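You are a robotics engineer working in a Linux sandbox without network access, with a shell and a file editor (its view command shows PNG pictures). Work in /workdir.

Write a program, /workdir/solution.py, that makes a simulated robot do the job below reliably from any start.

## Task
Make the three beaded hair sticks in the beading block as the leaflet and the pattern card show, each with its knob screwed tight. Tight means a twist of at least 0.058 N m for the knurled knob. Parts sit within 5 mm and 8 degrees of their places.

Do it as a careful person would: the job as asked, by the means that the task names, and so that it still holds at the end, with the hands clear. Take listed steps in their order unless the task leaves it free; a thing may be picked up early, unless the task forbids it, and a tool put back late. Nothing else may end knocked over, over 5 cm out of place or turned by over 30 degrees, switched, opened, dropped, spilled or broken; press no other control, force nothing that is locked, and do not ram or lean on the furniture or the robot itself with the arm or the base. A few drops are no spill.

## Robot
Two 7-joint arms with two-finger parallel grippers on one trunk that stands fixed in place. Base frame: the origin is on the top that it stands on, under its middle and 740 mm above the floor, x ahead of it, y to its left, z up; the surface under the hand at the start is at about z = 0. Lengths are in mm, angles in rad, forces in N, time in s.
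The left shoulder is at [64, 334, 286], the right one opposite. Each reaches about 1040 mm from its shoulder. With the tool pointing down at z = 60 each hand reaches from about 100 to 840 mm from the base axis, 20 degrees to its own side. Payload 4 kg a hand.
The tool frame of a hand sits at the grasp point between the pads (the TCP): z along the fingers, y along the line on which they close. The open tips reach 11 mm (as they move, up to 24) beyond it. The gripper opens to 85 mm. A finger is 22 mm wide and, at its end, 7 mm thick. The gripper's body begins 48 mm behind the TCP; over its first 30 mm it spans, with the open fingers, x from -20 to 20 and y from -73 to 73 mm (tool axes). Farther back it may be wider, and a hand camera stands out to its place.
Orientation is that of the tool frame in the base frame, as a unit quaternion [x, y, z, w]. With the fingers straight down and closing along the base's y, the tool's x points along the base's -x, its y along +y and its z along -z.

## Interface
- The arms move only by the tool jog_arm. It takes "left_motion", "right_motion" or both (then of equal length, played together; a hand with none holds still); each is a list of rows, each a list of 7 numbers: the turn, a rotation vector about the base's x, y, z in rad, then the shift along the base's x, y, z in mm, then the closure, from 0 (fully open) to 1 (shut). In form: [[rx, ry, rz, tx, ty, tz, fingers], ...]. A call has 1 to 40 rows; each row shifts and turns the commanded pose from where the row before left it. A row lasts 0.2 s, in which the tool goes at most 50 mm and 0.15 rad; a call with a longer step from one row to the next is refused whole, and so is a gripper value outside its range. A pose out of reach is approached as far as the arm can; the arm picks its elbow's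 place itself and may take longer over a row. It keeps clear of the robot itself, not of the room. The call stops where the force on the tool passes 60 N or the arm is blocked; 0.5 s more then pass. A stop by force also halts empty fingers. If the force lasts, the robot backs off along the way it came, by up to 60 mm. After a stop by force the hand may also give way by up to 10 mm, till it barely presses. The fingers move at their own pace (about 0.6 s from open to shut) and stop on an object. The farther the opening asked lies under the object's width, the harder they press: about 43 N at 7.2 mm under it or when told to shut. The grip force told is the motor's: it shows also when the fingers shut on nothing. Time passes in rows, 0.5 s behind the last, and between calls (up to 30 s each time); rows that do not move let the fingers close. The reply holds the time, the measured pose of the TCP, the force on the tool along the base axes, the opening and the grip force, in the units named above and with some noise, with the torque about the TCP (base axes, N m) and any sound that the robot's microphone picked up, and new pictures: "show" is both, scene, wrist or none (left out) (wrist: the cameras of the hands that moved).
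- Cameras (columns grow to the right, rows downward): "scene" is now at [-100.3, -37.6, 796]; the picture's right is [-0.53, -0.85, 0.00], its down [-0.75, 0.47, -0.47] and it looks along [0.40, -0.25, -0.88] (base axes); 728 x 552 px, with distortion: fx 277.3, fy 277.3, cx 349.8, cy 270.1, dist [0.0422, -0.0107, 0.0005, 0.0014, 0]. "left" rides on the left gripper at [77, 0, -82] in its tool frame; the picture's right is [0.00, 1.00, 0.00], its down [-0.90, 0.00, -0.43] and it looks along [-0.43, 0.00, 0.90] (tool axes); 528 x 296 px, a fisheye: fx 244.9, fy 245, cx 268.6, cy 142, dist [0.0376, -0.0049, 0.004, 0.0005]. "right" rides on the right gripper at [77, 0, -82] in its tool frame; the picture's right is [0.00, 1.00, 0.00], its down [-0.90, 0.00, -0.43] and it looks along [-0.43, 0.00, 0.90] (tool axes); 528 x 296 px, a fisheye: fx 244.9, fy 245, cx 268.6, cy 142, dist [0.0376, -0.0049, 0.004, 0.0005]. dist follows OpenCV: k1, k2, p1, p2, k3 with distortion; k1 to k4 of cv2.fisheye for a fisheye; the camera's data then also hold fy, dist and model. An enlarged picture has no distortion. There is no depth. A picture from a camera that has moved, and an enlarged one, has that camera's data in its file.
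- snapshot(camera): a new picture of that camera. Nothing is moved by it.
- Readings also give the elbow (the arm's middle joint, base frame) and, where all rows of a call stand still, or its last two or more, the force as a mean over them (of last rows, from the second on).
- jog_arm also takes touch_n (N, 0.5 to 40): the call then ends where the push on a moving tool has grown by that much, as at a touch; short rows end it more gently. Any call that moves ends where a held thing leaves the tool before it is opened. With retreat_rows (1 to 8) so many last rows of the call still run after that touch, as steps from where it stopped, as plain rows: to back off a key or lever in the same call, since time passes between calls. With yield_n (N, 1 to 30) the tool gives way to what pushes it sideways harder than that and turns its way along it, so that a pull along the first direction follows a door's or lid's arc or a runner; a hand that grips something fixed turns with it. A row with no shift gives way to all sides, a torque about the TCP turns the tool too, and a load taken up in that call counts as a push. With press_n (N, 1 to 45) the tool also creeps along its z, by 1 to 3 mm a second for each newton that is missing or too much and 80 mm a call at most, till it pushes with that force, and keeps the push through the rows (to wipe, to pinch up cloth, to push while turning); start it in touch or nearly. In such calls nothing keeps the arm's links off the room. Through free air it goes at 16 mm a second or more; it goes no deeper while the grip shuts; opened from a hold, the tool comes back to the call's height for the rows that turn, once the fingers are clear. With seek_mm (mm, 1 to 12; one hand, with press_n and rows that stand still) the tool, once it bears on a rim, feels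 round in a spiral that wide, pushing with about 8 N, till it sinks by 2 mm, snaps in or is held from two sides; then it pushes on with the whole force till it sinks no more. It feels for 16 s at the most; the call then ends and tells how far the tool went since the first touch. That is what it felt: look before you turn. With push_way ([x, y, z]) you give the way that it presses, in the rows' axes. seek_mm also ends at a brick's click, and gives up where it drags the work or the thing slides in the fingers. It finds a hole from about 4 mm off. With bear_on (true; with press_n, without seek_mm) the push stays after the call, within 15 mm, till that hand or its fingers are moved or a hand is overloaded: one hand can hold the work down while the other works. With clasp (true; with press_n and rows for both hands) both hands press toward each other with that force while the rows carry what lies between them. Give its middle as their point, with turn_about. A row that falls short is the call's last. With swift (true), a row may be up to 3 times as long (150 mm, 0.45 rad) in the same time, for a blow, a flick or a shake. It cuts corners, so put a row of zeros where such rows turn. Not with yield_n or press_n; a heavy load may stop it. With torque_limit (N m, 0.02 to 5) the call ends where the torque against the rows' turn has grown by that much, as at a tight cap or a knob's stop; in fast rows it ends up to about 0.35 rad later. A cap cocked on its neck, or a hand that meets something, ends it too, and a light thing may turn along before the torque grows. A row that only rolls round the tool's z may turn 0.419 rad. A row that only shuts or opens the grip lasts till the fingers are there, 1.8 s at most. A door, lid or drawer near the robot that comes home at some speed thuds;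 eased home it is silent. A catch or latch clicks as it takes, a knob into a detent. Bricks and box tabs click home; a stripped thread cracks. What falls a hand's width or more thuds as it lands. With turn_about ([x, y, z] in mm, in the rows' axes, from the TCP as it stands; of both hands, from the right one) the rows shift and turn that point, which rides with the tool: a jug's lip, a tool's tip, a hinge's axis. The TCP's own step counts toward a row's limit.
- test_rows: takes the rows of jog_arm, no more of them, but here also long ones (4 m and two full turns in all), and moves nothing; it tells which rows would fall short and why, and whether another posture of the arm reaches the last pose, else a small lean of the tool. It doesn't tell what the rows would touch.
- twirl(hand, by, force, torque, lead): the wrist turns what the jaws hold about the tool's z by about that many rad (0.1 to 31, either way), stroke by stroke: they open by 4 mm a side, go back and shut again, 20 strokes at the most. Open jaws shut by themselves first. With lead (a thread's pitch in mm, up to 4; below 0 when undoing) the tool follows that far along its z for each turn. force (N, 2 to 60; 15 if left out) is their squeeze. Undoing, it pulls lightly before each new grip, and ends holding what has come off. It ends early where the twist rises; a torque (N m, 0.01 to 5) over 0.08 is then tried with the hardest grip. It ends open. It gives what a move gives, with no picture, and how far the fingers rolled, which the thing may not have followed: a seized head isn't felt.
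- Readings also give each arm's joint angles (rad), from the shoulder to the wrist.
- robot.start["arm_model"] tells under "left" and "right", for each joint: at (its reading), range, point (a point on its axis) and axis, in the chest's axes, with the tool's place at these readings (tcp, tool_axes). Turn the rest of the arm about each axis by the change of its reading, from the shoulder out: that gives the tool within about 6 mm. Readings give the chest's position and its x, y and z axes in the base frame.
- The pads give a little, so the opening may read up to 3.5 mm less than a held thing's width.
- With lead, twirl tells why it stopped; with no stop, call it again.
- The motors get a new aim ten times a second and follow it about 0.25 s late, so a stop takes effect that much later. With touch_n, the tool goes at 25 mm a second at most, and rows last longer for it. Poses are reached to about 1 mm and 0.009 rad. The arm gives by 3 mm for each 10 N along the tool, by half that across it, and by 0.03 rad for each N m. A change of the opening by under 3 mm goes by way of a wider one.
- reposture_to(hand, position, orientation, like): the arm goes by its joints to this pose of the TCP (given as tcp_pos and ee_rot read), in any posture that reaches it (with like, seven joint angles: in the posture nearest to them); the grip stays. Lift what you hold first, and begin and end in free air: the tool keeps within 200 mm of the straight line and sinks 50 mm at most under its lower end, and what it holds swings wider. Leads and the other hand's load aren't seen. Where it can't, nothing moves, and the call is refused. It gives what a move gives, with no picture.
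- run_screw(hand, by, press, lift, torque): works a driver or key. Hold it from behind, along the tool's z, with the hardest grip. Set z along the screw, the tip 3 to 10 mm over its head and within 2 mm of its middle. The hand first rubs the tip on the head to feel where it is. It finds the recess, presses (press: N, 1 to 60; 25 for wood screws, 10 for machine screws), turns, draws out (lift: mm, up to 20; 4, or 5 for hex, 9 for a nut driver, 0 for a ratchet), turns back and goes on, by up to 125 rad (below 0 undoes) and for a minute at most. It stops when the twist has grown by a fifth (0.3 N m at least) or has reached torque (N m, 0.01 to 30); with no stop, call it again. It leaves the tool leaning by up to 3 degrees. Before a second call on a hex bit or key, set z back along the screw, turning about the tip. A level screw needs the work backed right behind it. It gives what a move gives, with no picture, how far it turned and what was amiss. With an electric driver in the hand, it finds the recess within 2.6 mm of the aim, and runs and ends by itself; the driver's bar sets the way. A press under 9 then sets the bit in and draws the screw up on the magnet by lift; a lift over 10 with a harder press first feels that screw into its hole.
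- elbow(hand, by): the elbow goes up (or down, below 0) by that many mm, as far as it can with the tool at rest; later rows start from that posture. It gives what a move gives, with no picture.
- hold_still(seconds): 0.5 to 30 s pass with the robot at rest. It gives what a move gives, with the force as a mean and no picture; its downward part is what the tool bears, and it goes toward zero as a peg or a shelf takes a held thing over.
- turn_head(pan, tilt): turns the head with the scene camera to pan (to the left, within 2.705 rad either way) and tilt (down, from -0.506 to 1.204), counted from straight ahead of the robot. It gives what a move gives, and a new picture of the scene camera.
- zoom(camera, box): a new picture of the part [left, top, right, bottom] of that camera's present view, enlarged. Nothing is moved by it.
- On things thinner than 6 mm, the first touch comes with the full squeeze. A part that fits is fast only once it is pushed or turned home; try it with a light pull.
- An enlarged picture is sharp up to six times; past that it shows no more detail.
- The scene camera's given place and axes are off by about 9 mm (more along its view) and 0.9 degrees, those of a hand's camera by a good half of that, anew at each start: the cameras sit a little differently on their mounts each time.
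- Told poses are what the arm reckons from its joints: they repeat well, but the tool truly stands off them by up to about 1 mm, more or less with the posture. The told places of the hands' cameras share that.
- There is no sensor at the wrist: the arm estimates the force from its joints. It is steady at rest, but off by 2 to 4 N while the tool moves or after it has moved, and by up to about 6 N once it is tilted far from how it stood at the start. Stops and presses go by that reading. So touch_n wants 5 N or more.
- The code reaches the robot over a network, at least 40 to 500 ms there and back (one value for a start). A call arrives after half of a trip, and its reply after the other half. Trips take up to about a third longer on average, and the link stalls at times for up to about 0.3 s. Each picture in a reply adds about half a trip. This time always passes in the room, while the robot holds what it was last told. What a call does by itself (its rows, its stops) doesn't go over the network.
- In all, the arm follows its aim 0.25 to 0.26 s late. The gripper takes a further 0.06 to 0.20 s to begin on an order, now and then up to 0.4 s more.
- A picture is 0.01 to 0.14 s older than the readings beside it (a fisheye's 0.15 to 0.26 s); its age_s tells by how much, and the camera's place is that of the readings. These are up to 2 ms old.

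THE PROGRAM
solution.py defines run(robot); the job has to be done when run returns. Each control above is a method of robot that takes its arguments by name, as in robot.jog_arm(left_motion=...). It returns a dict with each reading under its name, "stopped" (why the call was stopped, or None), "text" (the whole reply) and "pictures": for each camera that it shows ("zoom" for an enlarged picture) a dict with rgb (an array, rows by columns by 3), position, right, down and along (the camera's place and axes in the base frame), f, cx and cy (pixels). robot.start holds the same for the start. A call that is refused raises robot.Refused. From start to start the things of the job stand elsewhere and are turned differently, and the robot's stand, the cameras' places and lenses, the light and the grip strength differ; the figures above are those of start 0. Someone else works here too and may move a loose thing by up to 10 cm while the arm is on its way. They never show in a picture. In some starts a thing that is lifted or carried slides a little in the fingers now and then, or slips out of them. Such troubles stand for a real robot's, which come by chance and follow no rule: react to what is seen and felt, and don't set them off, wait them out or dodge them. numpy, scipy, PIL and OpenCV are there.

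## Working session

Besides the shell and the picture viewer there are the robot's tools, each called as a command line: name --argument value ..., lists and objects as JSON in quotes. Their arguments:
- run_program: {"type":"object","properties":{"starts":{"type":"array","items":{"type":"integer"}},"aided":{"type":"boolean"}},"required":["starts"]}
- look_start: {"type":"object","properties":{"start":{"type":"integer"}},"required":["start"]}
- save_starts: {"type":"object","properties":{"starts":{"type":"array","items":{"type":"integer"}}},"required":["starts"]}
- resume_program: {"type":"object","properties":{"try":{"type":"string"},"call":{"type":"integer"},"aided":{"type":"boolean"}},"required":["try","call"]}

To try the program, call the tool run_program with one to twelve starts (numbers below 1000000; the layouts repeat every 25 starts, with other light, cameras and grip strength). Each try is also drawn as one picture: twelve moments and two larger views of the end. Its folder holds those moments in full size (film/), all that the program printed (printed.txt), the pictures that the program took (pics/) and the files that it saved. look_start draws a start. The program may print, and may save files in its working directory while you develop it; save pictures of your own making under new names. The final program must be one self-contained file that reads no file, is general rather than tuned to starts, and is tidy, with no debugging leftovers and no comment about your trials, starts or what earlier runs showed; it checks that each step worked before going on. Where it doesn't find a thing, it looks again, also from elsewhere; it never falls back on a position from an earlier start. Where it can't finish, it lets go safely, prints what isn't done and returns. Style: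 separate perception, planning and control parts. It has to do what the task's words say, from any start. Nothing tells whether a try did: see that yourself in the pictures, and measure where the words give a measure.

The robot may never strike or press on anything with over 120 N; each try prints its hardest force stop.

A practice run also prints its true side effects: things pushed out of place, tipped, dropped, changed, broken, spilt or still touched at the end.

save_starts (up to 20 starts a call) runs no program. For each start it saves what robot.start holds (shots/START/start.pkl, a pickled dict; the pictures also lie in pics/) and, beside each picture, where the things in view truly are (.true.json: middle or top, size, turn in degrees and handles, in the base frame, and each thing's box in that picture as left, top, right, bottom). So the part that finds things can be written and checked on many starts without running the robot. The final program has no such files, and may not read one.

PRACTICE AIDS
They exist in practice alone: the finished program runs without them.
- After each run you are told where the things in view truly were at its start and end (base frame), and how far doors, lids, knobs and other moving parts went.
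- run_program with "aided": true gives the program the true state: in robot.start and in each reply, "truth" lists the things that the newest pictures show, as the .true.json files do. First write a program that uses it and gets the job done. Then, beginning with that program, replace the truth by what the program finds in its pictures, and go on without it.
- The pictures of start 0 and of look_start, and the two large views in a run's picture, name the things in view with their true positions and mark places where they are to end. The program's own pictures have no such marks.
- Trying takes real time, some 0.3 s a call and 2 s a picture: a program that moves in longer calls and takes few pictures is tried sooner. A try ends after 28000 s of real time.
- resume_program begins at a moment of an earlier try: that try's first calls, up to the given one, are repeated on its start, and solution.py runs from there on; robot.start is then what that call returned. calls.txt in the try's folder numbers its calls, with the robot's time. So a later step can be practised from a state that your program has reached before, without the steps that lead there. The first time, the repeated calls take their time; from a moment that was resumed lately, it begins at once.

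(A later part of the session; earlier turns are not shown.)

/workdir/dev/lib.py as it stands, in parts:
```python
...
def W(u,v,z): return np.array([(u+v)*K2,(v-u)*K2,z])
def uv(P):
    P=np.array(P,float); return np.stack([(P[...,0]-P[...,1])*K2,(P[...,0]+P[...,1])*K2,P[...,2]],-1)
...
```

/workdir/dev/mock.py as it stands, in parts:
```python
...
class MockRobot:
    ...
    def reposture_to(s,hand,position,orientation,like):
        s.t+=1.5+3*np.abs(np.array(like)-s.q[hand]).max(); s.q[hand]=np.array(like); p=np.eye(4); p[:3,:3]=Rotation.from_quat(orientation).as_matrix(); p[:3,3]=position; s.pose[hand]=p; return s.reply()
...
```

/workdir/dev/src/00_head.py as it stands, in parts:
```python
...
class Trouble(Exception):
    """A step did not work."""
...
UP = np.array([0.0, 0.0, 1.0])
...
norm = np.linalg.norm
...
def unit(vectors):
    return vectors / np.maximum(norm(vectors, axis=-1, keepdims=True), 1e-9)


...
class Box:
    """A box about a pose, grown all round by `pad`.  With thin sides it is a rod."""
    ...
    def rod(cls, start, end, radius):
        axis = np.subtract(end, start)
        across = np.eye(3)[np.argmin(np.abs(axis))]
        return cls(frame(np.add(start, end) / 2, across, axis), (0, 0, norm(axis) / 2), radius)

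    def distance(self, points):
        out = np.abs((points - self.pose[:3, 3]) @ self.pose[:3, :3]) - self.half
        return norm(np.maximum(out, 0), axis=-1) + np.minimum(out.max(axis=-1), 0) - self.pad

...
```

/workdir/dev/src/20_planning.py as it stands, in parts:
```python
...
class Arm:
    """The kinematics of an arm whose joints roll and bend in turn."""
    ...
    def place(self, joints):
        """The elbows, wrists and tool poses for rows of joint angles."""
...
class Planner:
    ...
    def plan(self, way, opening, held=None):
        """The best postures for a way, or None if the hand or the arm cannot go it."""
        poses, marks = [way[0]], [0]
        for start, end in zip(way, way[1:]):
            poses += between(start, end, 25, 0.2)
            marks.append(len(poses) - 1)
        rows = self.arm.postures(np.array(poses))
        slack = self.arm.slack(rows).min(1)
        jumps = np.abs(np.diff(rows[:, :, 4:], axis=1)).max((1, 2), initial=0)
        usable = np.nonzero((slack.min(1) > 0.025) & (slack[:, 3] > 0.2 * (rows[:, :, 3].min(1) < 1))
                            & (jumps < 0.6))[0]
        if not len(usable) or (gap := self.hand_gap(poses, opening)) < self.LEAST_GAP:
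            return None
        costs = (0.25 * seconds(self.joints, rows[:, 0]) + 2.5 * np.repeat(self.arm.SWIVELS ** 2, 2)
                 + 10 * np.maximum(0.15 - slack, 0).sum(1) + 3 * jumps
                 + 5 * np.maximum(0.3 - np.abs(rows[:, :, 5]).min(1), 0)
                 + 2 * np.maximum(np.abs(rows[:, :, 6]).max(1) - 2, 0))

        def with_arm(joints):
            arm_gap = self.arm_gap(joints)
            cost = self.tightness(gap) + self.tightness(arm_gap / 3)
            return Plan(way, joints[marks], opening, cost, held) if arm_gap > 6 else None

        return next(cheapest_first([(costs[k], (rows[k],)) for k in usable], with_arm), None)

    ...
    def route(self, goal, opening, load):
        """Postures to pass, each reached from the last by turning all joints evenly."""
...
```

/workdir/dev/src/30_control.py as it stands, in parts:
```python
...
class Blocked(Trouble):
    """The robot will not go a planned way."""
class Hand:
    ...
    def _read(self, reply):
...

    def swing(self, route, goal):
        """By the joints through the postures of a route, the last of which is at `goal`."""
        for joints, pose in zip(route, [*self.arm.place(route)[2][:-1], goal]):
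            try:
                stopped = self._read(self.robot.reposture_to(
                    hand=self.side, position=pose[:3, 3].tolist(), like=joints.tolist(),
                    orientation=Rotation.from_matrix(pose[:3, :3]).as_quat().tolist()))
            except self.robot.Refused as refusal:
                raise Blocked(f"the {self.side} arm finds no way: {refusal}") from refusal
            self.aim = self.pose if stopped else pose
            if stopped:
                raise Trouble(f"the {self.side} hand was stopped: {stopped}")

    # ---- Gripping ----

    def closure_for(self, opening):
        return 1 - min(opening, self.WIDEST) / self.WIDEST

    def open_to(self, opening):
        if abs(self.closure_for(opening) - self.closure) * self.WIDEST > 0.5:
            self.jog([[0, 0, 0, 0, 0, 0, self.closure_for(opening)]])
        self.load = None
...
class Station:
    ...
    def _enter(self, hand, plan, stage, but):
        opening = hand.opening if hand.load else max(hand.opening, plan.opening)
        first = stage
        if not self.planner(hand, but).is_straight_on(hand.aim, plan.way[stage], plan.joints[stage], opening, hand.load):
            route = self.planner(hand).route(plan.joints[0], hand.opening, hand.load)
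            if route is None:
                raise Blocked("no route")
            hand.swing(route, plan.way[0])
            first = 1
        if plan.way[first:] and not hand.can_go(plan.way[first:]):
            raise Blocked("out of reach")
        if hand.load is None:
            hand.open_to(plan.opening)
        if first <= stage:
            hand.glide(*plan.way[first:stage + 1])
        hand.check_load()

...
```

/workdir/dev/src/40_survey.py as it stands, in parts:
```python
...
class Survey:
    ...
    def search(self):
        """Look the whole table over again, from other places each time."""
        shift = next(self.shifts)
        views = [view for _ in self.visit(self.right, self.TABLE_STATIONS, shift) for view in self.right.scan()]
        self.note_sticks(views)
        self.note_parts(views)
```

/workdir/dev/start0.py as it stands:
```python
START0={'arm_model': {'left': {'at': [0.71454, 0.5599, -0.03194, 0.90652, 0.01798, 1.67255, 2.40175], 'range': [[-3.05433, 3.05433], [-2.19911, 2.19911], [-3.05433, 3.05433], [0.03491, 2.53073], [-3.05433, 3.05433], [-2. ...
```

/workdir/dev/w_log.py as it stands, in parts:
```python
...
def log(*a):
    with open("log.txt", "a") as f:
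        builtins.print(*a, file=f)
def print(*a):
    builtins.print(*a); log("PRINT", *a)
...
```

```bash
cd /workdir; cut -c1-200 runs/024_start9/log.txt
```

```text
   1 t=   0.8 cpu= 0.0 jog_a l [1] [359.3 286.3 403.8] o=85.1 F=[-1.2  0.7 -1.1] glide<exp<guarded<run<_run_code<_run_module_as_main
   2 t=   1.6 cpu= 0.0 jog_a r [1] [ 615.4 -118.4  399.3] o=85.1 F=[ 0.7  0.8 -0.4] glide<exp<guarded<run<_run_code<_run_module_as_main
   3 t=   9.7 cpu= 0.0 repos l [] [ 49.5 250.6 430.7] o=85.1 F=[-1.   0.7 -0.7] q=[0.91, -0.17, 0.02, 1.61, 0.01, 1.7, -0.1] dq=0.02 reach<go_to<rest<exp<guarded<run<_run_code<_run_module_as_main
   4 t=  11.1 cpu= 0.0 jog_a l [1] [ 49.6 250.6 430.7] o=60.5 F=[-0.8  0.9 -0.7] open_to<reach<go_to<rest<exp<guarded<run<_run_code<_run_module_as_main
   5 t=  12.7 cpu= 0.0 jog_a r [1] [ 615.5 -118.6  399. ] o=14.0 F=[-1.3 -0.6 -0.4] open_to<exp<guarded<run<_run_code<_run_module_as_main
CASE [0.31, -0.28, 0.79, 2.05, 1.56, -0.18, -1.66] [0.04, -0.49, 0.02, 2.04, 1.99, -0.88, -0.77]
   6 t=  15.6 cpu= 0.1 repos r [] [ 714.5 -279.1  621.6] o=14.0 F=[ 0.9 -2.5  1.9] q=[-0.04, -0.43, 0.48, 1.66, 0.7, 0.87, -1.89] dq=0.03 rep<goto<exp<guarded<run<_run_code<_run_module_as_main
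   7 t=  19.5 cpu= 0.0 repos r [] [758.5 -21.  534.1] o=14.0 F=[ 0.8 -3.   1. ] q=[0.28, -0.3, 0.78, 2.07, 1.58, -0.19, -1.66] dq=0.03 rep<goto<exp<guarded<run<_run_code<_run_module_as_main
   8 t=  22.9 cpu= 0.0 repos r [] [337.5 185.9 572.5] o=14.0 F=[ 0.1 -4.4  0.5] q=[0.04, -0.49, 0.02, 2.04, 1.99, -0.88, -0.77] dq=0.00 rep<exp<guarded<run<_run_code<_run_module_as_main
RESULT ok
CASE [0.31, -0.28, 0.79, 2.05, 1.56, -0.18, -1.66] [-0.41, -0.82, -0.16, 1.98, 2.65, -1.25, -1.65]
   9 t=  26.3 cpu= 0.0 repos r [] [758.2 -20.9 534.2] o=14.0 F=[ 0.2 -2.6  2.2] q=[0.29, -0.3, 0.78, 2.07, 1.57, -0.19, -1.66] dq=0.02 rep<goto<exp<guarded<run<_run_code<_run_module_as_main
  10 t=  30.2 cpu= 0.0 repos r [] [354.4  33.8 481.6] o=14.0 F=[-0.3 -0.9  1.6] q=[-0.45, -0.82, -0.15, 1.98, 2.63, -1.27, -1.62] dq=0.04 rep<exp<guarded<run<_run_code<_run_module_as_main
RESULT ok
CASE [0.31, -0.28, 0.79, 2.05, 1.56, -0.18, -1.66] [0.31, -0.29, 0.0, 2.24, 0.0, 1.19, -1.88]
  11 t=  34.2 cpu= 0.0 repos r [] [758.4 -20.8 534. ] o=14.0 F=[ 0.1 -1.9  1.9] q=[0.28, -0.3, 0.77, 2.07, 1.56, -0.18, -1.66] dq=0.03 rep<goto<exp<guarded<run<_run_code<_run_module_as_main
  12 t=  39.5 cpu= 0.0 repos r [] [354.4 -37.6 263. ] o=14.0 F=[-0.5 -0.2 -0.1] q=[0.28, -0.29, -0.02, 2.24, -0.0, 1.19, -1.87] dq=0.03 rep<exp<guarded<run<_run_code<_run_module_as_main
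RESULT ok
CASE [-0.22, 0.2, 0.81, 2.04, 2.97, -0.97, -0.45] [-0.58, -0.38, -0.57, 2.24, 2.93, -1.23, -1.45]
  13 t=  44.6 cpu= 0.1 repos r [] [744.8  93.7 528.3] o=14.0 F=[ 1.3 -3.9  1.9] q=[0.28, -0.15, 0.61, 2.0, 1.42, -0.2, -1.17] dq=0.04 rep<goto<exp<guarded<run<_run_code<_run_module_as_main
  14 t=  49.9 cpu= 0.0 repos r [] [ 590.7 -231.8  210.7] o=14.0 F=[-0.4  1.3  0.8] q=[-0.19, 0.18, 0.85, 2.06, 2.98, -0.97, -0.45] dq=0.04 rep<goto<exp<guarded<run<_run_code<_run_module_as_main
  15 t=  54.2 cpu= 0.0 repos r [] [356.3 -37.8 262.9] o=14.0 F=[-0.1 -0.2 -0.1] q=[-0.58, -0.36, -0.57, 2.22, 2.94, -1.23, -1.46] dq=0.02 rep<exp<guarded<run<_run_code<_run_module_as_main
RESULT ok
CASE [-0.22, 0.2, 0.81, 2.04, 2.97, -0.97, -0.45] [-0.02, -0.17, 0.76, 2.32, 1.41, 0.51, -0.82]
  16 t=  58.6 cpu= 0.0 repos r [] [ 590.7 -232.1  210.8] o=14.0 F=[-1.2  0.4 -0.8] q=[-0.22, 0.17, 0.8, 2.06, 3.0, -0.96, -0.47] dq=0.03 rep<goto<exp<guarded<run<_run_code<_run_module_as_main
  17 t=  63.9 cpu= 0.0 repos r [] [ 685.3 -340.5  323.4] o=14.0 F=[ 0.7 -0.9  0.2] q=[-0.06, -0.19, 0.73, 2.34, 1.43, 0.51, -0.82] dq=0.04 rep<exp<guarded<run<_run_code<_run_module_as_main
RESULT ok
CASE [-0.5, 0.37, 0.51, 1.78, 2.93, -1.04, -0.48] [-1.17, -0.31, -0.87, 2.16, 2.89, -1.2, 0.17]
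  18 t=  68.0 cpu= 0.1 repos r [] [ 801.2 -222.6  509.6] o=14.0 F=[ 1.2 -0.8  1.8] q=[-0.3, -0.15, 0.68, 1.84, 2.5, -0.48, -0.86] dq=0.09 rep<goto<exp<guarded<run<_run_code<_run_module_as_main
  19 t=  70.5 cpu= 0.0 repos r [] [ 682.9 -227.3  210.9] o=14.0 F=[-1.5 -1.   0.9] q=[-0.47, 0.36, 0.56, 1.79, 2.92, -1.04, -0.46] dq=0.05 rep<goto<exp<guarded<run<_run_code<_run_module_as_main
  20 t=  74.8 cpu= 0.0 repos r [] [429.6 -38.8 262. ] o=14.0 F=[-0.3  0.6  0.9] q=[-1.14, -0.27, -0.86, 2.14, 2.92, -1.19, 0.14] dq=0.04 rep<exp<guarded<run<_run_code<_run_module_as_main
RESULT ok
CASE [-0.17, 0.42, 0.44, 0.76, 2.22, -1.04, -1.01] [0.31, -0.29, 0.0, 2.24, 0.0, 1.19, -1.88]
  21 t=  79.1 cpu= 0.0 repos r [] [855.9 224.6 680.7] o=14.0 F=[ 0.7 -1.9  0.9] q=[-0.16, 0.41, 0.46, 0.77, 2.21, -1.05, -1.01] dq=0.02 rep<goto<exp<guarded<run<_run_code<_run_module_as_main
  22 t=  86.4 cpu= 0.0 repos r [] [354.  -37.8 263.3] o=14.0 F=[-1.7  1.4  0.1] q=[0.25, -0.29, -0.04, 2.24, -0.01, 1.19, -1.85] dq=0.06 rep<exp<guarded<run<_run_code<_run_module_as_main
RESULT ok
```

```bash
cd /workdir; cat > dev/t_rep2.py <<'E'
exec(open('/workdir/dev/lib.py').read())
import re
from scipy.spatial.transform import Slerp
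arms={k:Arm(START0,k) for k in('left','right')}
rows=[]
for f in sorted(glob.glob('/workdir/runs/02[3-9]*/log.txt')):
    q={}; pos={}
    for l in open(f):
        loaded=any(k in l for k in('come_over','put_down','insert'))
        m=re.match(r'\s*\d+ t=.*? (repos|jog_a) (l|r) .*?\] \[([-\d. ]+)\] o=',l)
        if m:
            side={'l':'left','r':'right'}[m[2]]; P=W(*map(float,m[3].split()))
            if m[1]=='repos':
                g=np.array(eval(re.search(r'q=(\[.*?\])',l)[1]))
                if side in q and loaded: rows.append((f[14:24],True,side,q[side],g,norm(arms[side].place(q[side])[2][0,:3,3]-pos[side])))
                q[side]=g
            pos[side]=P
        m=re.match(r'\s*REFUSED reposture_to (\w+) \S+ \[.*?\] (\[.*?\])',l)
        if m and m[1] in q: rows.append((f[14:24],False,m[1],q[m[1]],np.array(eval(m[2])),norm(arms[m[1]].place(q[m[1]])[2][0,:3,3]-pos[m[1]])))
seen=set()
for name,ok,side,a,b,stale in rows:
    k=(ok,tuple(a.round(1)),tuple(b[:6].round(1)))
    if k in seen: continue
    seen.add(k)
    J=np.linspace(a,b,41); e,w,P=arms[side].place(J); p=P[:,:3,3]; R=Rotation.from_matrix(P[:,:3,:3])
    S=Slerp([0,1],R[[0,-1]])(np.linspace(0,1,41)); dev=np.degrees((R*S.inv()).magnitude().max())
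    up=(R*R[0].inv()).apply(UP); t=np.degrees(np.arccos(np.clip(up[:,2],-1,1)))
    seg=Box.rod(p[0],p[-1]+1e-6,0).distance(p).max()
    print(ok,name,side[0],'stale',round(stale),'seg',round(seg),'dev',round(dev),'tilt max/end',round(t.max()),round(t[-1]),uv(p[0]).round(),uv(p[-1]).round(),a.tolist(),b.tolist())
E
python dev/t_rep2.py | sed 's/\. / /g; s/, / /g'; grep -c "" runs/023_start9/calls.txt; grep -n REFUSED runs/023_start[026]/log.txt | head
```

```text
True 023_start0 l stale 6 seg 96 dev 9 tilt max/end 90 90 [233 -37 197.] [494 -33 308.] [1.26 0.64 -0.02 1.35 -0.26 1.22 -0.38] [1.31 0.68 -0.01 1.82 -0.38 -0.79 0.23]
True 023_start0 l stale 4 seg 1 dev 0 tilt max/end 0 0 [494 -33 308.] [494 -33 239.] [1.31 0.68 -0.01 1.82 -0.38 -0.79 0.23] [1.31 0.83 -0.02 1.84 -0.35 -0.96 0.17]
True 023_start0 l stale 9 seg 88 dev 4 tilt max/end 77 77 [270 -29 172.] [583 159 508.] [1.02 0.82 -0.05 1.26 -0.59 1.33 0.05] [0.89 0.44 -0.04 1.37 -0.75 0.05 0.29]
True 023_start0 l stale 6 seg 44 dev 7 tilt max/end 27 27 [583 159 508.] [414 -32 241.] [0.89 0.44 -0.04 1.37 -0.75 0.05 0.29] [1.3 0.62 -0.02 2.04 -0.2 -0.74 0.11]
True 023_start0 l stale 5 seg 99 dev 4 tilt max/end 89 89 [263 -35 194.] [343 -34 308.] [1.29 0.9 0.0 0.87 -0.17 1.67 -0.48] [1.31 0.37 0.0 2.18 0.0 -0.62 0.0]
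True 023_start0 l stale 3 seg 2 dev 0 tilt max/end 1 1 [343 -34 308.] [345 -34 244.] [1.31 0.37 0.0 2.18 0.0 -0.62 0.0] [1.3 0.55 -0.01 2.24 -0.0 -0.87 0.01]
True 023_start0 r stale 10 seg 40 dev 2 tilt max/end 1 0 [685  29 204.] [359 -41 263.] [-0.57 0.49 -0.42 1.6 0.22 1.1 -0.43] [-0.18 -0.31 -0.32 2.24 -0.1 1.2 -0.09]
True 023_start0 r stale 3 seg 27 dev 2 tilt max/end 2 1 [ 553 -167  193.] [516  79 135.] [-0.79 0.23 -0.03 2.03 -0.06 1.08 -0.25] [-0.31 0.51 -0.4 1.87 0.09 0.98 -0.65]
True 023_start2 l stale 5 seg 67 dev 5 tilt max/end 82 82 [233 -44 200.] [520 -81 472.] [1.09 0.66 -0.33 1.34 -0.08 1.2 -0.52] [1.19 0.5 -0.1 1.3 0.28 0.15 0.05]
True 023_start2 l stale 4 seg 56 dev 8 tilt max/end 19 19 [520 -81 472.] [490 -36 238.] [1.19 0.5 -0.1 1.3 0.28 0.15 0.05] [1.33 0.82 0.01 1.85 -0.33 -0.94 0.15]
True 023_start2 l stale 4 seg 93 dev 6 tilt max/end 78 78 [262 -36 170.] [583 162 508.] [1.04 0.82 -0.04 1.27 -0.6 1.33 0.05] [0.86 0.44 -0.09 1.39 -0.81 -0.0 0.35]
True 023_start2 l stale 5 seg 45 dev 7 tilt max/end 27 27 [583 162 508.] [415 -30 242.] [0.86 0.44 -0.09 1.39 -0.81 -0.0 0.35] [1.3 0.63 -0.02 2.05 -0.2 -0.78 0.1]
True 023_start2 r stale 9 seg 93 dev 0 tilt max/end 1 1 [ 793 -104  213.] [356 -43 262.] [-0.61 0.59 0.01 1.35 -0.0 1.21 0.1] [0.29 -0.3 -0.0 2.25 -0.0 1.19 -0.3]
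True 023_start2 r stale 4 seg 14 dev 0 tilt max/end 1 1 [ 547 -129  196.] [432 -41 263.] [-0.54 0.09 0.02 2.17 -0.0 0.89 -1.02] [-0.06 -0.17 -0.04 2.16 -0.0 1.15 -1.28]
True 023_start6 l stale 6 seg 67 dev 5 tilt max/end 82 82 [235 -40 198.] [522 -80 474.] [1.1 0.66 -0.31 1.34 -0.08 1.2 -0.51] [1.2 0.5 -0.08 1.3 0.24 0.14 0.1]
True 023_start6 l stale 5 seg 54 dev 8 tilt max/end 21 21 [522 -80 474.] [490 -35 241.] [1.2 0.5 -0.08 1.3 0.24 0.14 0.1] [1.33 0.82 0.01 1.85 -0.33 -0.95 0.14]
True 023_start6 l stale 5 seg 89 dev 1 tilt max/end 78 78 [266 -29 172.] [584 165 509.] [1.03 0.82 -0.04 1.26 -0.59 1.34 0.05] [0.86 0.44 -0.08 1.38 -0.57 0.02 0.12]
True 023_start6 l stale 3 seg 39 dev 5 tilt max/end 27 27 [584 165 509.] [414 -30 246.] [0.86 0.44 -0.08 1.38 -0.57 0.02 0.12] [1.3 0.62 -0.02 2.05 -0.2 -0.77 0.1]
True 023_start6 l stale 41 seg 4 dev 1 tilt max/end 14 14 [219 -34 195.] [269  76 166.] [1.38 0.68 0.02 1.26 -0.12 1.35 -0.55] [1.12 0.56 -0.16 1.58 0.16 0.97 -0.88]
True 023_start6 l stale 3 seg 91 dev 20 tilt max/end 66 66 [269  76 166.] [345 -35 236.] [1.12 0.56 -0.16 1.58 0.16 0.97 -0.88] [1.17 0.6 -0.34 2.23 -0.39 -0.96 0.32]
True 023_start6 r stale 13 seg 87 dev 0 tilt max/end 1 1 [782 -90 217.] [356 -43 260.] [-0.57 0.56 0.02 1.39 -0.0 1.19 -0.46] [0.28 -0.29 -0.01 2.25 -0.0 1.19 -0.29]
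True 023_start6 r stale 10 seg 55 dev 0 tilt max/end 0 0 [ 778 -127  215.] [432 -41 263.] [-0.65 0.54 0.01 1.43 -0.0 1.17 0.66] [-0.02 -0.17 -0.0 2.16 0.0 1.15 0.02]
True 023_start9 l stale 6 seg 67 dev 5 tilt max/end 82 82 [224 -45 195.] [521 -81 471.] [1.11 0.65 -0.31 1.37 -0.09 1.18 -0.53] [1.2 0.5 -0.08 1.31 0.22 0.13 0.12]
True 023_start9 l stale 48 seg 122 dev 8 tilt max/end 103 103 [262 -31 172.] [479 156 569.] [1.04 0.81 -0.03 1.28 -0.6 1.33 0.06] [0.9 0.23 -0.25 1.78 -0.68 -0.58 0.54]
True 023_start9 l stale 5 seg 45 dev 2 tilt max/end 12 12 [479 156 569.] [417 -40 232.] [0.9 0.23 -0.25 1.78 -0.68 -0.58 0.54] [1.15 0.97 -0.69 1.89 -0.76 -1.53 0.67]
True 023_start9 l stale 4 seg 10 dev 3 tilt max/end 23 23 [260 -27 192.] [267  78 166.] [1.28 0.89 -0.0 0.9 -0.17 1.66 -0.5] [1.12 0.56 -0.16 1.58 0.16 0.98 -0.89]
False 023_start9 r stale 18 seg 60 dev 10 tilt max/end 11 0 [ 591 -232  211.] [357 -38 263.] [-0.22 0.2 0.81 2.04 2.97 -0.97 -0.45] [-0.58 -0.38 -0.57 2.24 2.93 -1.23 -1.45]
False 023_start9 r stale 18 seg 159 dev 20 tilt max/end 56 51 [ 591 -232  211.] [ 685 -341  324.] [-0.22 0.2 0.81 2.04 2.97 -0.97 -0.45] [-0.02 -0.17 0.76 2.32 1.41 0.51 -0.82]
True 023_start9 r stale 18 seg 81 dev 25 tilt max/end 77 77 [ 591 -232  211.] [758 -21 534.] [-0.22 0.2 0.81 2.04 2.97 -0.97 -0.45] [0.31 -0.28 0.79 2.05 1.56 -0.18 -1.66]
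False 023_start9 r stale 8 seg 70 dev 18 tilt max/end 77 77 [758 -21 534.] [355 -38 263.] [0.31 -0.28 0.79 2.05 1.56 -0.18 -1.66] [0.31 -0.29 0.0 2.24 0.0 1.19 -1.88]
False 023_start9 r stale 8 seg 128 dev 19 tilt max/end 73 73 [758 -21 534.] [355  34 481.] [0.31 -0.28 0.79 2.05 1.56 -0.18 -1.66] [-0.41 -0.82 -0.16 1.98 2.65 -1.25 -1.65]
False 023_start9 r stale 8 seg 73 dev 5 tilt max/end 79 79 [758 -21 534.] [338 186 573.] [0.31 -0.28 0.79 2.05 1.56 -0.18 -1.66] [0.04 -0.49 0.02 2.04 1.99 -0.88 -0.77]
True 023_start9 r stale 8 seg 86 dev 19 tilt max/end 77 77 [758 -21 534.] [ 673 -230  140.] [0.31 -0.28 0.79 2.05 1.56 -0.18 -1.66] [-0.52 0.47 0.5 1.91 2.85 -0.84 -1.45]
False 023_start9 r stale 16 seg 156 dev 21 tilt max/end 19 0 [950 -38 213.] [355 -38 263.] [-0.51 1.14 0.44 0.26 2.74 -1.76 -1.47] [-0.57 -0.38 -0.57 2.24 2.93 -1.23 -1.46]
True 023_start9 r stale 16 seg 64 dev 4 tilt max/end 67 67 [950 -38 213.] [855 224 681.] [-0.51 1.14 0.44 0.26 2.74 -1.76 -1.47] [-0.17 0.42 0.44 0.76 2.22 -1.04 -1.01]
False 023_start9 r stale 10 seg 121 dev 59 tilt max/end 68 68 [855 224 681.] [356 -39 263.] [-0.17 0.42 0.44 0.76 2.22 -1.04 -1.01] [0.3 -0.29 0.0 2.24 0.0 1.19 -0.3]
True 023_start9 r stale 10 seg 62 dev 17 tilt max/end 67 67 [855 224 681.] [359 -35 265.] [-0.17 0.42 0.44 0.76 2.22 -1.04 -1.01] [-0.58 -0.37 -0.57 2.23 2.93 -1.23 -1.46]
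True 023_start9 r stale 2 seg 12 dev 2 tilt max/end 2 1 [ 468 -209  116.] [ 692 -243  136.] [-1.28 0.82 0.0 1.93 2.89 -1.38 -0.11] [-1.32 0.98 0.05 1.37 2.5 -1.66 -0.49]
False 023_start9 r stale 15 seg 58 dev 12 tilt max/end 12 1 [ 683 -227  211.] [429 -39 262.] [-0.5 0.37 0.51 1.78 2.93 -1.04 -0.48] [-1.17 -0.31 -0.87 2.16 2.89 -1.2 0.17]
False 023_start9 r stale 14 seg 58 dev 12 tilt max/end 12 1 [ 683 -227  211.] [431 -40 264.] [-0.5 0.37 0.51 1.78 2.93 -1.04 -0.48] [-1.16 -0.32 -0.85 2.16 2.89 -1.2 0.16]
386
```

```bash
cd /workdir; cat >> dev/t_rep2.py <<'E'
print()
seen=set()
for name,ok,side,a,b,stale in rows:
    k=(ok,tuple(a.round(1)),tuple(b[:6].round(1)))
    if k in seen or (side=='left' and name!='023_start9') or (side=='right' and name!='023_start9'): continue
    seen.add(k)
    J=np.linspace(a,b,9); e,w,P=arms[side].place(J); R=Rotation.from_matrix(P[:,:3,:3])
    t=np.degrees(np.arccos(-P[:,2,2])); up=np.degrees(np.arccos(np.clip((R*R[0].inv()).apply(UP)[:,2],-1,1)))
    ue=np.degrees(np.arccos(np.clip((R*R[-1].inv()).apply(UP)[:,2],-1,1)))
    G=P[:,2,:3]; n=unit(np.cross(G[0],G[-1])); off=np.degrees(np.arcsin(G@n)); exc=(up+ue-up[-1])
    print('@',ok,side[0],t.round().astype(int).tolist(),up.round().astype(int).tolist(),'off',np.abs(off).max().round(),'excess',exc.max().round(), 'minside',np.minimum(up,ue).max().round())
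E
python dev/t_rep2.py | grep '^@'
```

```text
@ True l [16, 14, 18, 25, 33, 42, 51, 60, 69] [0, 10, 21, 31, 42, 52, 62, 72, 82] off 12.0 excess 3.0 minside 42.0
@ True l [69, 70, 72, 74, 75, 76, 78, 79, 80] [0, 4, 8, 11, 14, 17, 19, 20, 20] off 2.0 excess 1.0 minside 9.0
@ True l [37, 33, 34, 40, 48, 58, 69, 80, 91] [0, 14, 27, 41, 54, 67, 80, 92, 103] off 6.0 excess 1.0 minside 50.0
@ True l [91, 90, 89, 88, 87, 85, 84, 83, 81] [0, 1, 2, 4, 5, 6, 8, 10, 12] off 1.0 excess 0.0 minside 5.0
@ True l [20, 17, 15, 12, 9, 6, 3, 2, 3] [0, 3, 6, 9, 12, 15, 18, 21, 23] off 2.0 excess 0.0 minside 12.0
@ True l [3, 11, 21, 30, 39, 48, 56, 63, 71] [0, 10, 19, 28, 37, 45, 53, 60, 68] off 22.0 excess 11.0 minside 37.0
@ False r [0, 4, 8, 10, 10, 10, 8, 4, 0] [0, 5, 8, 10, 11, 10, 8, 5, 0] off 10.0 excess 21.0 minside 10.0
@ False r [0, 14, 28, 39, 48, 53, 56, 55, 51] [0, 15, 28, 39, 48, 54, 56, 55, 51] off 24.0 excess 21.0 minside 31.0
@ True r [0, 13, 26, 38, 48, 58, 66, 72, 77] [0, 13, 26, 38, 49, 58, 66, 73, 77] off 44.0 excess 36.0 minside 51.0
@ False r [77, 74, 69, 61, 51, 40, 27, 14, 0] [0, 9, 19, 28, 38, 48, 58, 67, 77] off 24.0 excess 13.0 minside 40.0
@ False r [77, 81, 84, 83, 80, 74, 66, 56, 46] [0, 8, 16, 25, 34, 43, 53, 63, 73] off 23.0 excess 12.0 minside 40.0
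@ False r [77, 79, 81, 82, 83, 82, 80, 77, 73] [0, 9, 19, 29, 40, 50, 60, 70, 79] off 12.0 excess 3.0 minside 40.0
@ True r [77, 72, 65, 57, 47, 36, 24, 12, 0] [0, 13, 25, 37, 47, 57, 65, 72, 77] off 30.0 excess 18.0 minside 47.0
@ False r [0, 7, 13, 17, 19, 18, 15, 9, 0] [0, 7, 13, 17, 19, 18, 15, 9, 0] off 10.0 excess 38.0 minside 19.0
@ True r [0, 8, 17, 25, 34, 42, 51, 59, 68] [0, 8, 17, 25, 34, 42, 51, 59, 67] off 4.0 excess 0.0 minside 34.0
@ False r [68, 85, 96, 98, 89, 71, 50, 25, 0] [0, 20, 37, 50, 56, 58, 58, 60, 68] off 57.0 excess 80.0 minside 58.0
@ True r [68, 62, 56, 50, 42, 34, 24, 13, 0] [0, 9, 17, 25, 32, 40, 48, 57, 67] off 16.0 excess 7.0 minside 33.0
@ True r [57, 57, 57, 56, 56, 57, 57, 57, 58] [0, 1, 1, 2, 2, 2, 1, 1, 1] off 2.0 excess 3.0 minside 2.0
@ False r [0, 5, 9, 12, 12, 12, 9, 5, 0] [0, 5, 9, 11, 12, 11, 9, 5, 1] off 9.0 excess 24.0 minside 12.0
@ False r [0, 5, 9, 12, 12, 12, 9, 5, 1] [0, 5, 9, 11, 12, 11, 9, 5, 1] off 6.0 excess 24.0 minside 12.0
```

```bash
cd /workdir; python - <<'E'
p='dev/src/30_control.py'; s=open(p).read()
old=s[s.index('    def swing(self, route, goal):'):s.index('    # ---- Gripping ----')]
new='''    def swing(self, joints, goal=None, splits=3):
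        """By the joints to a posture.  With a load the robot may refuse a long swing, and take it in halves."""
        goal = self.arm.place(joints)[2][0] if goal is None else goal
        try:
            stopped = self._read(self.robot.reposture_to(
                hand=self.side, position=goal[:3, 3].tolist(), like=joints.tolist(),
                orientation=Rotation.from_matrix(goal[:3, :3]).as_quat().tolist()))
        except self.robot.Refused as refusal:
            if self.load is None or not splits:
                raise Blocked(f"the {self.side} arm finds no way: {refusal}") from refusal
            self.swing((self.joints + joints) / 2, splits=splits - 1)
            self.swing(joints, goal, splits - 1)
            return
        self.aim = self.pose if stopped else goal
        if stopped:
            raise Trouble(f"the {self.side} hand was stopped: {stopped}")

'''
s=s.replace(old,new).replace('''            hand.swing(route, plan.way[0])
''','''            for joints in route[:-1]:
                hand.swing(joints)
            hand.swing(route[-1], plan.way[0])
''')
open(p,'w').write(s)
p='dev/src/20_planning.py'; s=open(p).read()
s=s.replace('''                 + 2 * np.maximum(np.abs(rows[:, :, 6]).max(1) - 2, 0))''','''                 + np.maximum(np.abs(rows[:, :, [4, 6]]).max(1) - (1.5, 2), 0) @ (4, 2))''')
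open(p,'w').write(s)
E
cat dev/t_g.py | head -40; for s in 0 6; do awk '/STEP add_bead/{f=1} f' runs/023_start$s/log.txt | grep "measure_held\|measure_tip\|put_on\|is_on_top\|STEP\|PRINT\|TRUE.*12[0-9]\. " | grep -v "zoom\|test_" | cut -c1-210; done
```

```text
src_=open('/workdir/dev/mock.py').read(); exec(src_[:src_.index("if __name__")])
s=int(sys.argv[1]); u,v=map(float,sys.argv[2:4])
b=load_bench(s); robot=MockRobot(); job=Job(robot); st=job.station; st.bench=b
b.sticks=[]
for x in b.stacks: x.standing=True
job.survey.rest(st.left)
part=min(b.parts,key=lambda p:apart(p.place,W(u,v,0))); print(part.colour,uv(part.place))
fit=true_fit(part,b.mat); pl=st.planner(st.right,part)
print('lean ',*[f'{l:9d}' for l in (-48,-36,-25,-12,12,25,36,48,58,68)])
for f in range(0,360,15):
    row=[]
    for l in (-48,-36,-25,-12,12,25,36,48,58,68):
        tool=tool_pose(fit.place,deg(f-45),deg(l))@frame((np.sign(l)*6,0,2-finger_reach(19)))
        out=[]
        for way in ([tool],approach(tool)):
            P=[way[0]]
            for a,c in zip(way,way[1:]): P+=between(a,c,25,.2)
            rows=pl.arm.postures(np.array(P)); sl=pl.arm.slack(rows).min(1); us=np.nonzero(sl.min(1)>.025)[0]
            g=pl.hand_gap(P,26); ag=max([pl.arm_gap(rows[k]) for k in us[:12]],default=None)
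            out.append('  . ' if ag is None else f'{min(g,9):2.0f}'+('a ' if ag<6 else '  ') if g>0 else ' x  ')
        row.append('|'+''.join(out))
    print(f'{f:4d} ',*row)
==== STEP add_bead [array([355.6, -40.3,  50. ])] t 217.2
 144 t= 247.8 cpu= 0.0 jog_a r [1] [352.6 -43.8 226.6] o=14.1 F=[-0.8 -0.4  1. ] glide<sight<put_on<add_bead
      * measure_held (array([ 0. ,  0. , 19.2]), 'q=0.70 at=[-1.  -1.  19.2] axis=[-0.0, 0.0, -1.0]', array([352.6, -44.6, 207.4]), 'TRUE cube bead [352.1 -43.8 208. ] tilt 0 yaw -45.0')
      * measure_tip (array([353.4, -39.2, 173. ]), array([ -2.2,   1.1, 123. ]), 'TRUE hair stick [353.6 -39.6  89. ] tilt 1 yaw -65.0')
 146 t= 249.5 cpu= 0.2 jog_a r [2] [354.5 -39.3 204.6] o=14.1 F=[ 0.5 -0.1  2. ] glide<line_up<put_on<add_bead
 147 t= 250.9 cpu= 0.0 jog_a r [19, 6] [354.6 -39.  198.8] o=14.1 F=[-0.6  0.   1.8] STOP stopped in row 4 (right hand): the force on the tool changed feel_to<put_on<add_bead
 148 t= 251.7 cpu= 0.0 jog_a r [1] [354.3 -39.2 211.4] o=14.1 F=[0.6 1.1 0.9] glide<put_on<add_bead
 149 t= 252.6 cpu= 0.0 jog_a r [1] [353.8 -43.1 226.1] o=14.1 F=[-1.1  1.8  0.3] glide<sight<put_on<add_bead
      * measure_held (array([-1. , -1. , 18.8]), 'q=0.66 at=[-0.6 -0.7 18.8] axis=[0.0, 0.0, -1.0]', array([354.7, -43.8, 207. ]), 'TRUE cube bead [353.6 -43.8 207. ] tilt 0 yaw -45.0')
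      * measure_tip (array([354.5, -39.4, 173. ]), array([ -1.1,   0.9, 123. ]), 'TRUE hair stick [355.  -39.6  89. ] tilt 1 yaw -65.0')
 151 t= 254.3 cpu= 0.2 jog_a r [2] [354.9 -40.  203.8] o=14.1 F=[-0.1 -0.5  1.6] glide<line_up<put_on<add_bead
 152 t= 255.1 cpu= 0.0 jog_a r [1] [355.9 -39.8 203.8] o=14.1 F=[ 0.  -0.3  0.8] glide<line_up<put_on<add_bead
 153 t= 256.6 cpu= 0.0 jog_a r [19, 6] [356.2 -39.2 199.1] o=14.1 F=[1.3 0.1 1.8] STOP stopped in row 5 (right hand): the force on the tool changed feel_to<put_on<add_bead
 154 t= 257.4 cpu= 0.0 jog_a r [1] [355.  -39.5 210.9] o=14.1 F=[0.  0.4 0.1] glide<put_on<add_bead
 155 t= 258.2 cpu= 0.0 jog_a r [1] [353.8 -43.3 225.6] o=14.1 F=[ 1.8  1.3 -0.8] glide<sight<put_on<add_bead
      * measure_held (array([-0.6, -0.7, 19.1]), 'q=0.70 at=[-0.9 -1.  19.1] axis=[0.0, 0.0, -1.0]', array([353.9, -44. , 206.5]), 'TRUE cube bead [353.6 -43.8 206. ] tilt 0 yaw -45.0')
      * measure_tip (array([356.3, -40.7, 173. ]), array([  0.7,  -0.4, 123. ]), 'TRUE hair stick [355.7 -40.3  89. ] tilt 0 yaw -65.0')
 157 t= 259.9 cpu= 0.2 jog_a r [2] [357.9 -40.7 204. ] o=14.1 F=[ 0.3 -2.8  0.2] glide<line_up<put_on<add_bead
 158 t= 260.7 cpu= 0.0 jog_a r [1] [358.5 -39.3 203.9] o=14.1 F=[ 0.  -1.7 -0.8] glide<line_up<put_on<add_bead
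 159 t= 262.1 cpu= 0.0 jog_a r [19, 6] [358.6 -39.  198.9] o=14.1 F=[-0.8  0.3  0.6] STOP stopped in row 4 (right hand): the force on the tool changed feel_to<put_on<add_bead
 160 t= 262.9 cpu= 0.0 jog_a r [1] [358.5 -39.5 211.2] o=14.1 F=[-0.3 -0.9  0.4] glide<put_on<add_bead
 161 t= 263.7 cpu= 0.0 jog_a r [1] [354.2 -43.5 225.7] o=14.1 F=[-0.9  0.2  0.9] glide<sight<put_on<add_bead
      * measure_held (array([-0.9, -1. , 19.1]), 'q=0.69 at=[-0.8 -1.  19.1] axis=[0.0, -0.0, -1.0]', array([354.3, -43.8, 207.4]), 'TRUE cube bead [353.6 -43.8 207. ] tilt 0 yaw -45.0')
      * measure_tip (array([356.1, -40.6, 173. ]), array([  0.5,  -0.3, 123. ]), 'TRUE hair stick [355.7 -40.3  89. ] tilt 0 yaw -65.0')
 163 t= 265.4 cpu= 0.2 jog_a r [2] [355.9 -41.8 204.3] o=14.1 F=[-1.5  1.4  1.1] glide<line_up<put_on<add_bead
 164 t= 266.2 cpu= 0.0 jog_a r [1] [357.  -41.6 204.7] o=14.1 F=[-2.   0.7  1.2] glide<line_up<put_on<add_bead
 165 t= 267.7 cpu= 0.0 jog_a r [19, 6] [357.4 -41.  199.2] o=14.1 F=[0.  1.3 1.3] STOP stopped in row 5 (right hand): the force on the tool changed feel_to<put_on<add_bead
 166 t= 268.5 cpu= 0.0 jog_a r [1] [356.5 -41.6 210.8] o=14.1 F=[-0.9 -0.1 -1.7] glide<put_on<add_bead
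 167 t= 269.3 cpu= 0.0 jog_a r [1] [353.8 -43.8 225.9] o=14.1 F=[-1.  -0.3 -0.2] glide<sight<put_on<add_bead
      * measure_held (array([-0.8, -1. , 19.2]), 'q=0.70 at=[-0.9 -1.  19.2] axis=[0.0, 0.0, -1.0]', array([354.1, -44.3, 207.4]), 'TRUE cube bead [353.6 -43.8 207. ] tilt 0 yaw -45.0')
      * measure_tip (array([356.1, -40.7, 173. ]), array([  0.5,  -0.4, 123. ]), 'TRUE hair stick [355.7 -40.3  89. ] tilt 0 yaw -65.0')
 169 t= 271.0 cpu= 0.2 jog_a r [2] [356.9 -40.7 203.6] o=14.1 F=[2.2 2.4 2.3] glide<line_up<put_on<add_bead
 170 t= 271.8 cpu= 0.0 jog_a r [1] [357.9 -40.7 203.3] o=14.1 F=[1.8 2.  2.2] glide<line_up<put_on<add_bead
 171 t= 273.2 cpu= 0.0 jog_a r [19, 6] [357.7 -40.9 199. ] o=14.1 F=[2.4 2.6 0.5] STOP stopped in row 4 (right hand): the force on the tool changed feel_to<put_on<add_bead
 172 t= 274.0 cpu= 0.0 jog_a r [1] [357.4 -41.2 211.1] o=14.1 F=[0.5 2.2 0.1] glide<put_on<add_bead
 173 t= 274.8 cpu= 0.0 jog_a r [1] [354.2 -43.8 226. ] o=14.1 F=[-0.4  1.3 -0.8] glide<sight<put_on<add_bead
      * measure_held (array([-0.9, -1. , 19.2]), 'q=0.70 at=[-0.9 -1.  19.2] axis=[0.0, 0.0, -1.0]', array([354.5, -44.1, 207.5]), 'TRUE cube bead [353.6 -43.8 207. ] tilt 0 yaw -45.0')
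      * measure_tip (array([355.4, -40.9, 173. ]), array([ -0.1,  -0.6, 123. ]), 'TRUE hair stick [354.3 -40.3  89. ] tilt 0 yaw -65.0')
 175 t= 276.5 cpu= 0.2 jog_a r [2] [355.8 -39.7 203.6] o=14.1 F=[-0.5 -0.4  0.7] glide<line_up<put_on<add_bead
 176 t= 280.9 cpu= 0.0 jog_a r [19, 6] [355.6 -40.4 162. ] o=14.1 F=[0.6 0.5 0.6] feel_to<put_on<add_bead
==== STEP add_bead [array([430.6, -40.3,  50. ])] t 283.2
PRINT trying again: the fingers did not shut on what they went for
PRINT trying again: the purple part is not where it was
 236 t= 355.1 cpu= 0.0 jog_a r [1] [426.8 -38.  226.3] o=14.3 F=[ 1.1 -0.3 -0.4] glide<sight<put_on<add_bead
      * measure_held (array([ 0.3, -0. , 19.2]), 'q=0.65 at=[-0.7 -0.9 19.2] axis=[0.0, 0.0, -1.0]', array([427.2, -38.5, 207.4]), 'TRUE barrel bead [426.4 -37.5 207. ] tilt 0 yaw 27.0')
      * measure_tip (array([427.2, -42.9, 173. ]), array([ -3.3,  -2.6, 123. ]), 'TRUE hair stick [428.5 -41.   89. ] tilt 2 yaw -22.0')
 238 t= 356.8 cpu= 0.2 jog_a r [2] [428.  -43.2 203.9] o=14.3 F=[0.8 0.5 2.3] glide<line_up<put_on<add_bead
 239 t= 357.6 cpu= 0.0 jog_a r [1] [427.8 -43.4 204.1] o=14.3 F=[0.2 0.2 2. ] glide<line_up<put_on<add_bead
 240 t= 359.3 cpu= 0.0 jog_a r [30, 6] [427.8 -43.8 199.2] o=14.3 F=[-1.4  1.2 -0.7] STOP stopped in row 5 (right hand): the force on the tool changed feel_to<put_on<add_bead
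 241 t= 360.2 cpu= 0.0 jog_a r [1] [427.5 -43.8 211. ] o=14.3 F=[-0.3  0.  -1.3] glide<put_on<add_bead
 242 t= 361.2 cpu= 0.0 jog_a r [1] [427.7 -38.8 225.7] o=14.3 F=[ 0.3  0.1 -0.1] glide<sight<put_on<add_bead
      * measure_held (array([-0.7, -0.9, 19.2]), 'q=0.65 at=[-0.6 -1.  19.2] axis=[-0.0, 0.0, -1.0]', array([428.1, -38.9, 206.6]), 'TRUE barrel bead [427.1 -38.2 207. ] tilt 0 yaw 27.0')
      * measure_tip (array([427. , -42.7, 173. ]), array([ -3.5,  -2.4, 123. ]), 'TRUE hair stick [428.5 -41.   89. ] tilt 2 yaw -22.0')
 244 t= 362.9 cpu= 0.2 jog_a r [2] [427.3 -43.5 204.2] o=14.3 F=[-0.4  1.6 -0.8] glide<line_up<put_on<add_bead
 245 t= 369.5 cpu= 0.0 jog_a r [30, 6] [427.9 -42.7 143.3] o=14.3 F=[ 0.7 -1.3  1.7] STOP stopped in row 30 (right hand): the force on the tool change feel_to<put_on<add_bead
      * is_shown (True, 'purple', 0.46, 'purple', array([427.4, -43.5, 124. ]), 'TRUE barrel bead [427.1 -42.4 124. ] tilt 3 yaw 27.0')
==== STEP add_bead [array([505.6, -40.2,  50. ])] t 372.6
 264 t= 392.3 cpu= 0.0 jog_a r [1] [501.6 -39.2 224.9] o=18.7 F=[-0.2 -0.1 -0.2] glide<sight<put_on<add_bead
      * measure_held (array([-0. ,  0. , 21.1]), 'q=0.59 at=[-0.8 -0.8 21.1] axis=[-0.0, 0.0, -1.0]', array([501.8, -39.6, 204.4]), 'TRUE disc bead [501.3 -38.9 204. ] tilt 0 yaw 60.0')
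      * measure_tip (array([506.5, -36.7, 173. ]), array([  0.9,   3.5, 123. ]), 'TRUE hair stick [505.6 -38.9  89. ] tilt 1 yaw -35.0')
 266 t= 394.0 cpu= 0.2 jog_a r [2] [507.1 -37.5 203.3] o=18.7 F=[ 0.   0.4 -0.5] glide<line_up<put_on<add_bead
 267 t= 400.5 cpu= 0.0 jog_a r [30, 6] [507.3 -37.2 142.9] o=18.7 F=[0.3 1.1 2.1] STOP stopped in row 29 (right hand): the force on the tool change feel_to<put_on<add_bead
      * is_shown (True, 'white', 0.41, 'white', array([507.2, -37.5, 121.5]), 'TRUE disc bead [506.3 -36.8 121. ] tilt 2 yaw 60.0')
PRINT giving up: dev stop
PRINT stick 1 is not done: the white bead is not on, the pink bead is not on, the yellow bead is not on, its knob is not tight
PRINT stick 2 is not done: the yellow bead is not on, the teal bead is not on, the red bead is not on, its knob is not tight
PRINT stick 3 is not done: the blue bead is not on, the green bead is not on, the pink bead is not on, its knob is not tight
==== STEP add_bead [array([354.8, -39.7,  50. ])] t 258.6
 147 t= 291.3 cpu= 0.0 jog_a r [1] [351.6 -42.9 226.5] o=14.1 F=[0.5 0.8 0.4] glide<sight<put_on<add_bead
      * measure_held (array([-0.1,  0. , 19.3]), 'q=0.77 at=[-2.4  0.5 19.3] axis=[0.0, 0.0, -1.0]', array([350.2, -43.9, 207. ]), 'TRUE cube bead [352.1 -42.4 210. ] tilt 0 yaw -135.0')
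      * measure_tip (array([354., -40., 173.]), array([ -0.7,  -0.2, 123. ]), 'TRUE hair stick [354.3 -40.3  89. ] tilt 0 yaw -56.0')
 149 t= 293.5 cpu= 0.2 jog_a r [2] [355.3 -38.5 204.3] o=14.1 F=[-0.1 -0.1 -0.2] glide<line_up<put_on<add_bead
 150 t= 294.6 cpu= 0.0 jog_a r [1] [355.3 -37.5 204.2] o=14.1 F=[-0.4  0.8  0.2] glide<line_up<put_on<add_bead
 151 t= 296.7 cpu= 0.0 jog_a r [19, 6] [355.6 -36.8 196.3] o=14.1 F=[1.1 0.6 0.6] STOP stopped in row 7 (right hand): the force on the tool changed feel_to<put_on<add_bead
 152 t= 297.7 cpu= 0.0 jog_a r [1] [355.3 -37.7 208.1] o=14.1 F=[ 0.2 -1.4 -1.3] glide<put_on<add_bead
 153 t= 298.8 cpu= 0.0 jog_a r [1] [353.4 -40.6 222.8] o=14.1 F=[ 0.2  0.7 -0.9] glide<sight<put_on<add_bead
      * measure_held (array([-2.4,  0.5, 16.3]), 'q=0.65 at=[-0.1  0.7 16.3] axis=[0.0, 0.0, -1.0]', array([353.9, -40.3, 206.8]), 'TRUE cube bead [354.3 -40.3 207. ] tilt 0 yaw -135.0')
      * measure_tip (array([354.6, -40.1, 173. ]), array([ -0.1,  -0.4, 123. ]), 'TRUE hair stick [354.3 -40.3  89. ] tilt 0 yaw -56.0')
 155 t= 301.1 cpu= 0.2 jog_a r [2] [354.5 -39.9 201.1] o=14.1 F=[-0.7 -0.4  0. ] glide<line_up<put_on<add_bead
 156 t= 302.1 cpu= 0.0 jog_a r [1] [353.6 -39.6 201.3] o=14.1 F=[ 0.   0.1 -0.7] glide<line_up<put_on<add_bead
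 157 t= 306.7 cpu= 0.0 jog_a r [19, 6] [353.7 -39.6 159.1] o=14.1 F=[0.1 0.6 0.2] feel_to<put_on<add_bead
      * is_shown (True, 'teal', 0.57, 'teal', array([353.7, -40.4, 124. ]), 'TRUE cube bead [354.3 -40.3 124. ] tilt 0 yaw -133.0')
==== STEP add_bead [array([429.8, -39.6,  50. ])] t 309.8
 176 t= 335.8 cpu= 0.0 jog_a r [1] [426.7 -42.6 226.6] o=14.4 F=[0.3 0.6 0.7] glide<sight<put_on<add_bead
      * measure_held (array([-0.1,  0. , 19.3]), 'q=0.66 at=[-0.6  0.4 19.3] axis=[-0.0, 0.0, -1.0]', array([426.1, -42.2, 207.4]), 'TRUE barrel bead [427.1 -42.4 208. ] tilt 1 yaw -135.0')
      * measure_tip (array([431. , -39.3, 173. ]), array([  1.3,   0.3, 123. ]), 'TRUE hair stick [430.6 -40.3  89. ] tilt 0 yaw -22.0')
 178 t= 338.0 cpu= 0.2 jog_a r [2] [430.8 -38.8 204.4] o=14.4 F=[-0.2  1.1  1. ] glide<line_up<put_on<add_bead
 179 t= 344.9 cpu= 0.0 jog_a r [30, 6] [431.5 -38.7 143.1] o=14.4 F=[0.7 0.6 0.9] STOP stopped in row 30 (right hand): the force on the tool change feel_to<put_on<add_bead
      * is_shown (True, 'purple', 0.44, 'purple', array([429.5, -40. , 124. ]), 'TRUE barrel bead [429.9 -39.6 124. ] tilt 0 yaw -135.0')
==== STEP add_bead [array([504.8, -39.5,  50. ])] t 348.5
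 199 t= 372.0 cpu= 0.0 jog_a r [1] [501.3 -42.9 226.4] o=18.9 F=[ 0.3 -0.5  0.3] glide<sight<put_on<add_bead
      * measure_held (array([ 0.2, -0. , 21.3]), 'q=0.63 at=[-1.1  0.6 21.3] axis=[-0.0, 0.0, -1.0]', array([500.8, -43.4, 205.3]), 'TRUE disc bead [501.3 -43.1 205. ] tilt 0 yaw -32.0')
      * measure_tip (array([504.4, -39.5, 173. ]), array([ -0.4,   0.1, 123. ]), 'TRUE hair stick [504.9 -39.6  89. ] tilt 0 yaw -31.0')
 201 t= 374.2 cpu= 0.2 jog_a r [2] [504.9 -37.9 203.5] o=18.9 F=[-0.1  0.5  0.2] glide<line_up<put_on<add_bead
 202 t= 381.1 cpu= 0.0 jog_a r [30, 6] [505.4 -38.3 142.9] o=18.9 F=[ 0.6 -0.2 -0.1] STOP stopped in row 30 (right hand): the force on the tool change feel_to<put_on<add_bead
      * is_shown (True, 'white', 0.36, 'white', array([505.4, -38.7, 121.5]), 'TRUE disc bead [505.6 -38.9 122. ] tilt 0 yaw -32.0')
PRINT giving up: dev stop
PRINT stick 1 is not done: the white bead is not on, the pink bead is not on, the yellow bead is not on, its knob is not tight
PRINT stick 2 is not done: the yellow bead is not on, the teal bead is not on, the red bead is not on, its knob is not tight
PRINT stick 3 is not done: the blue bead is not on, the green bead is not on, the pink bead is not on, its knob is not tight
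```

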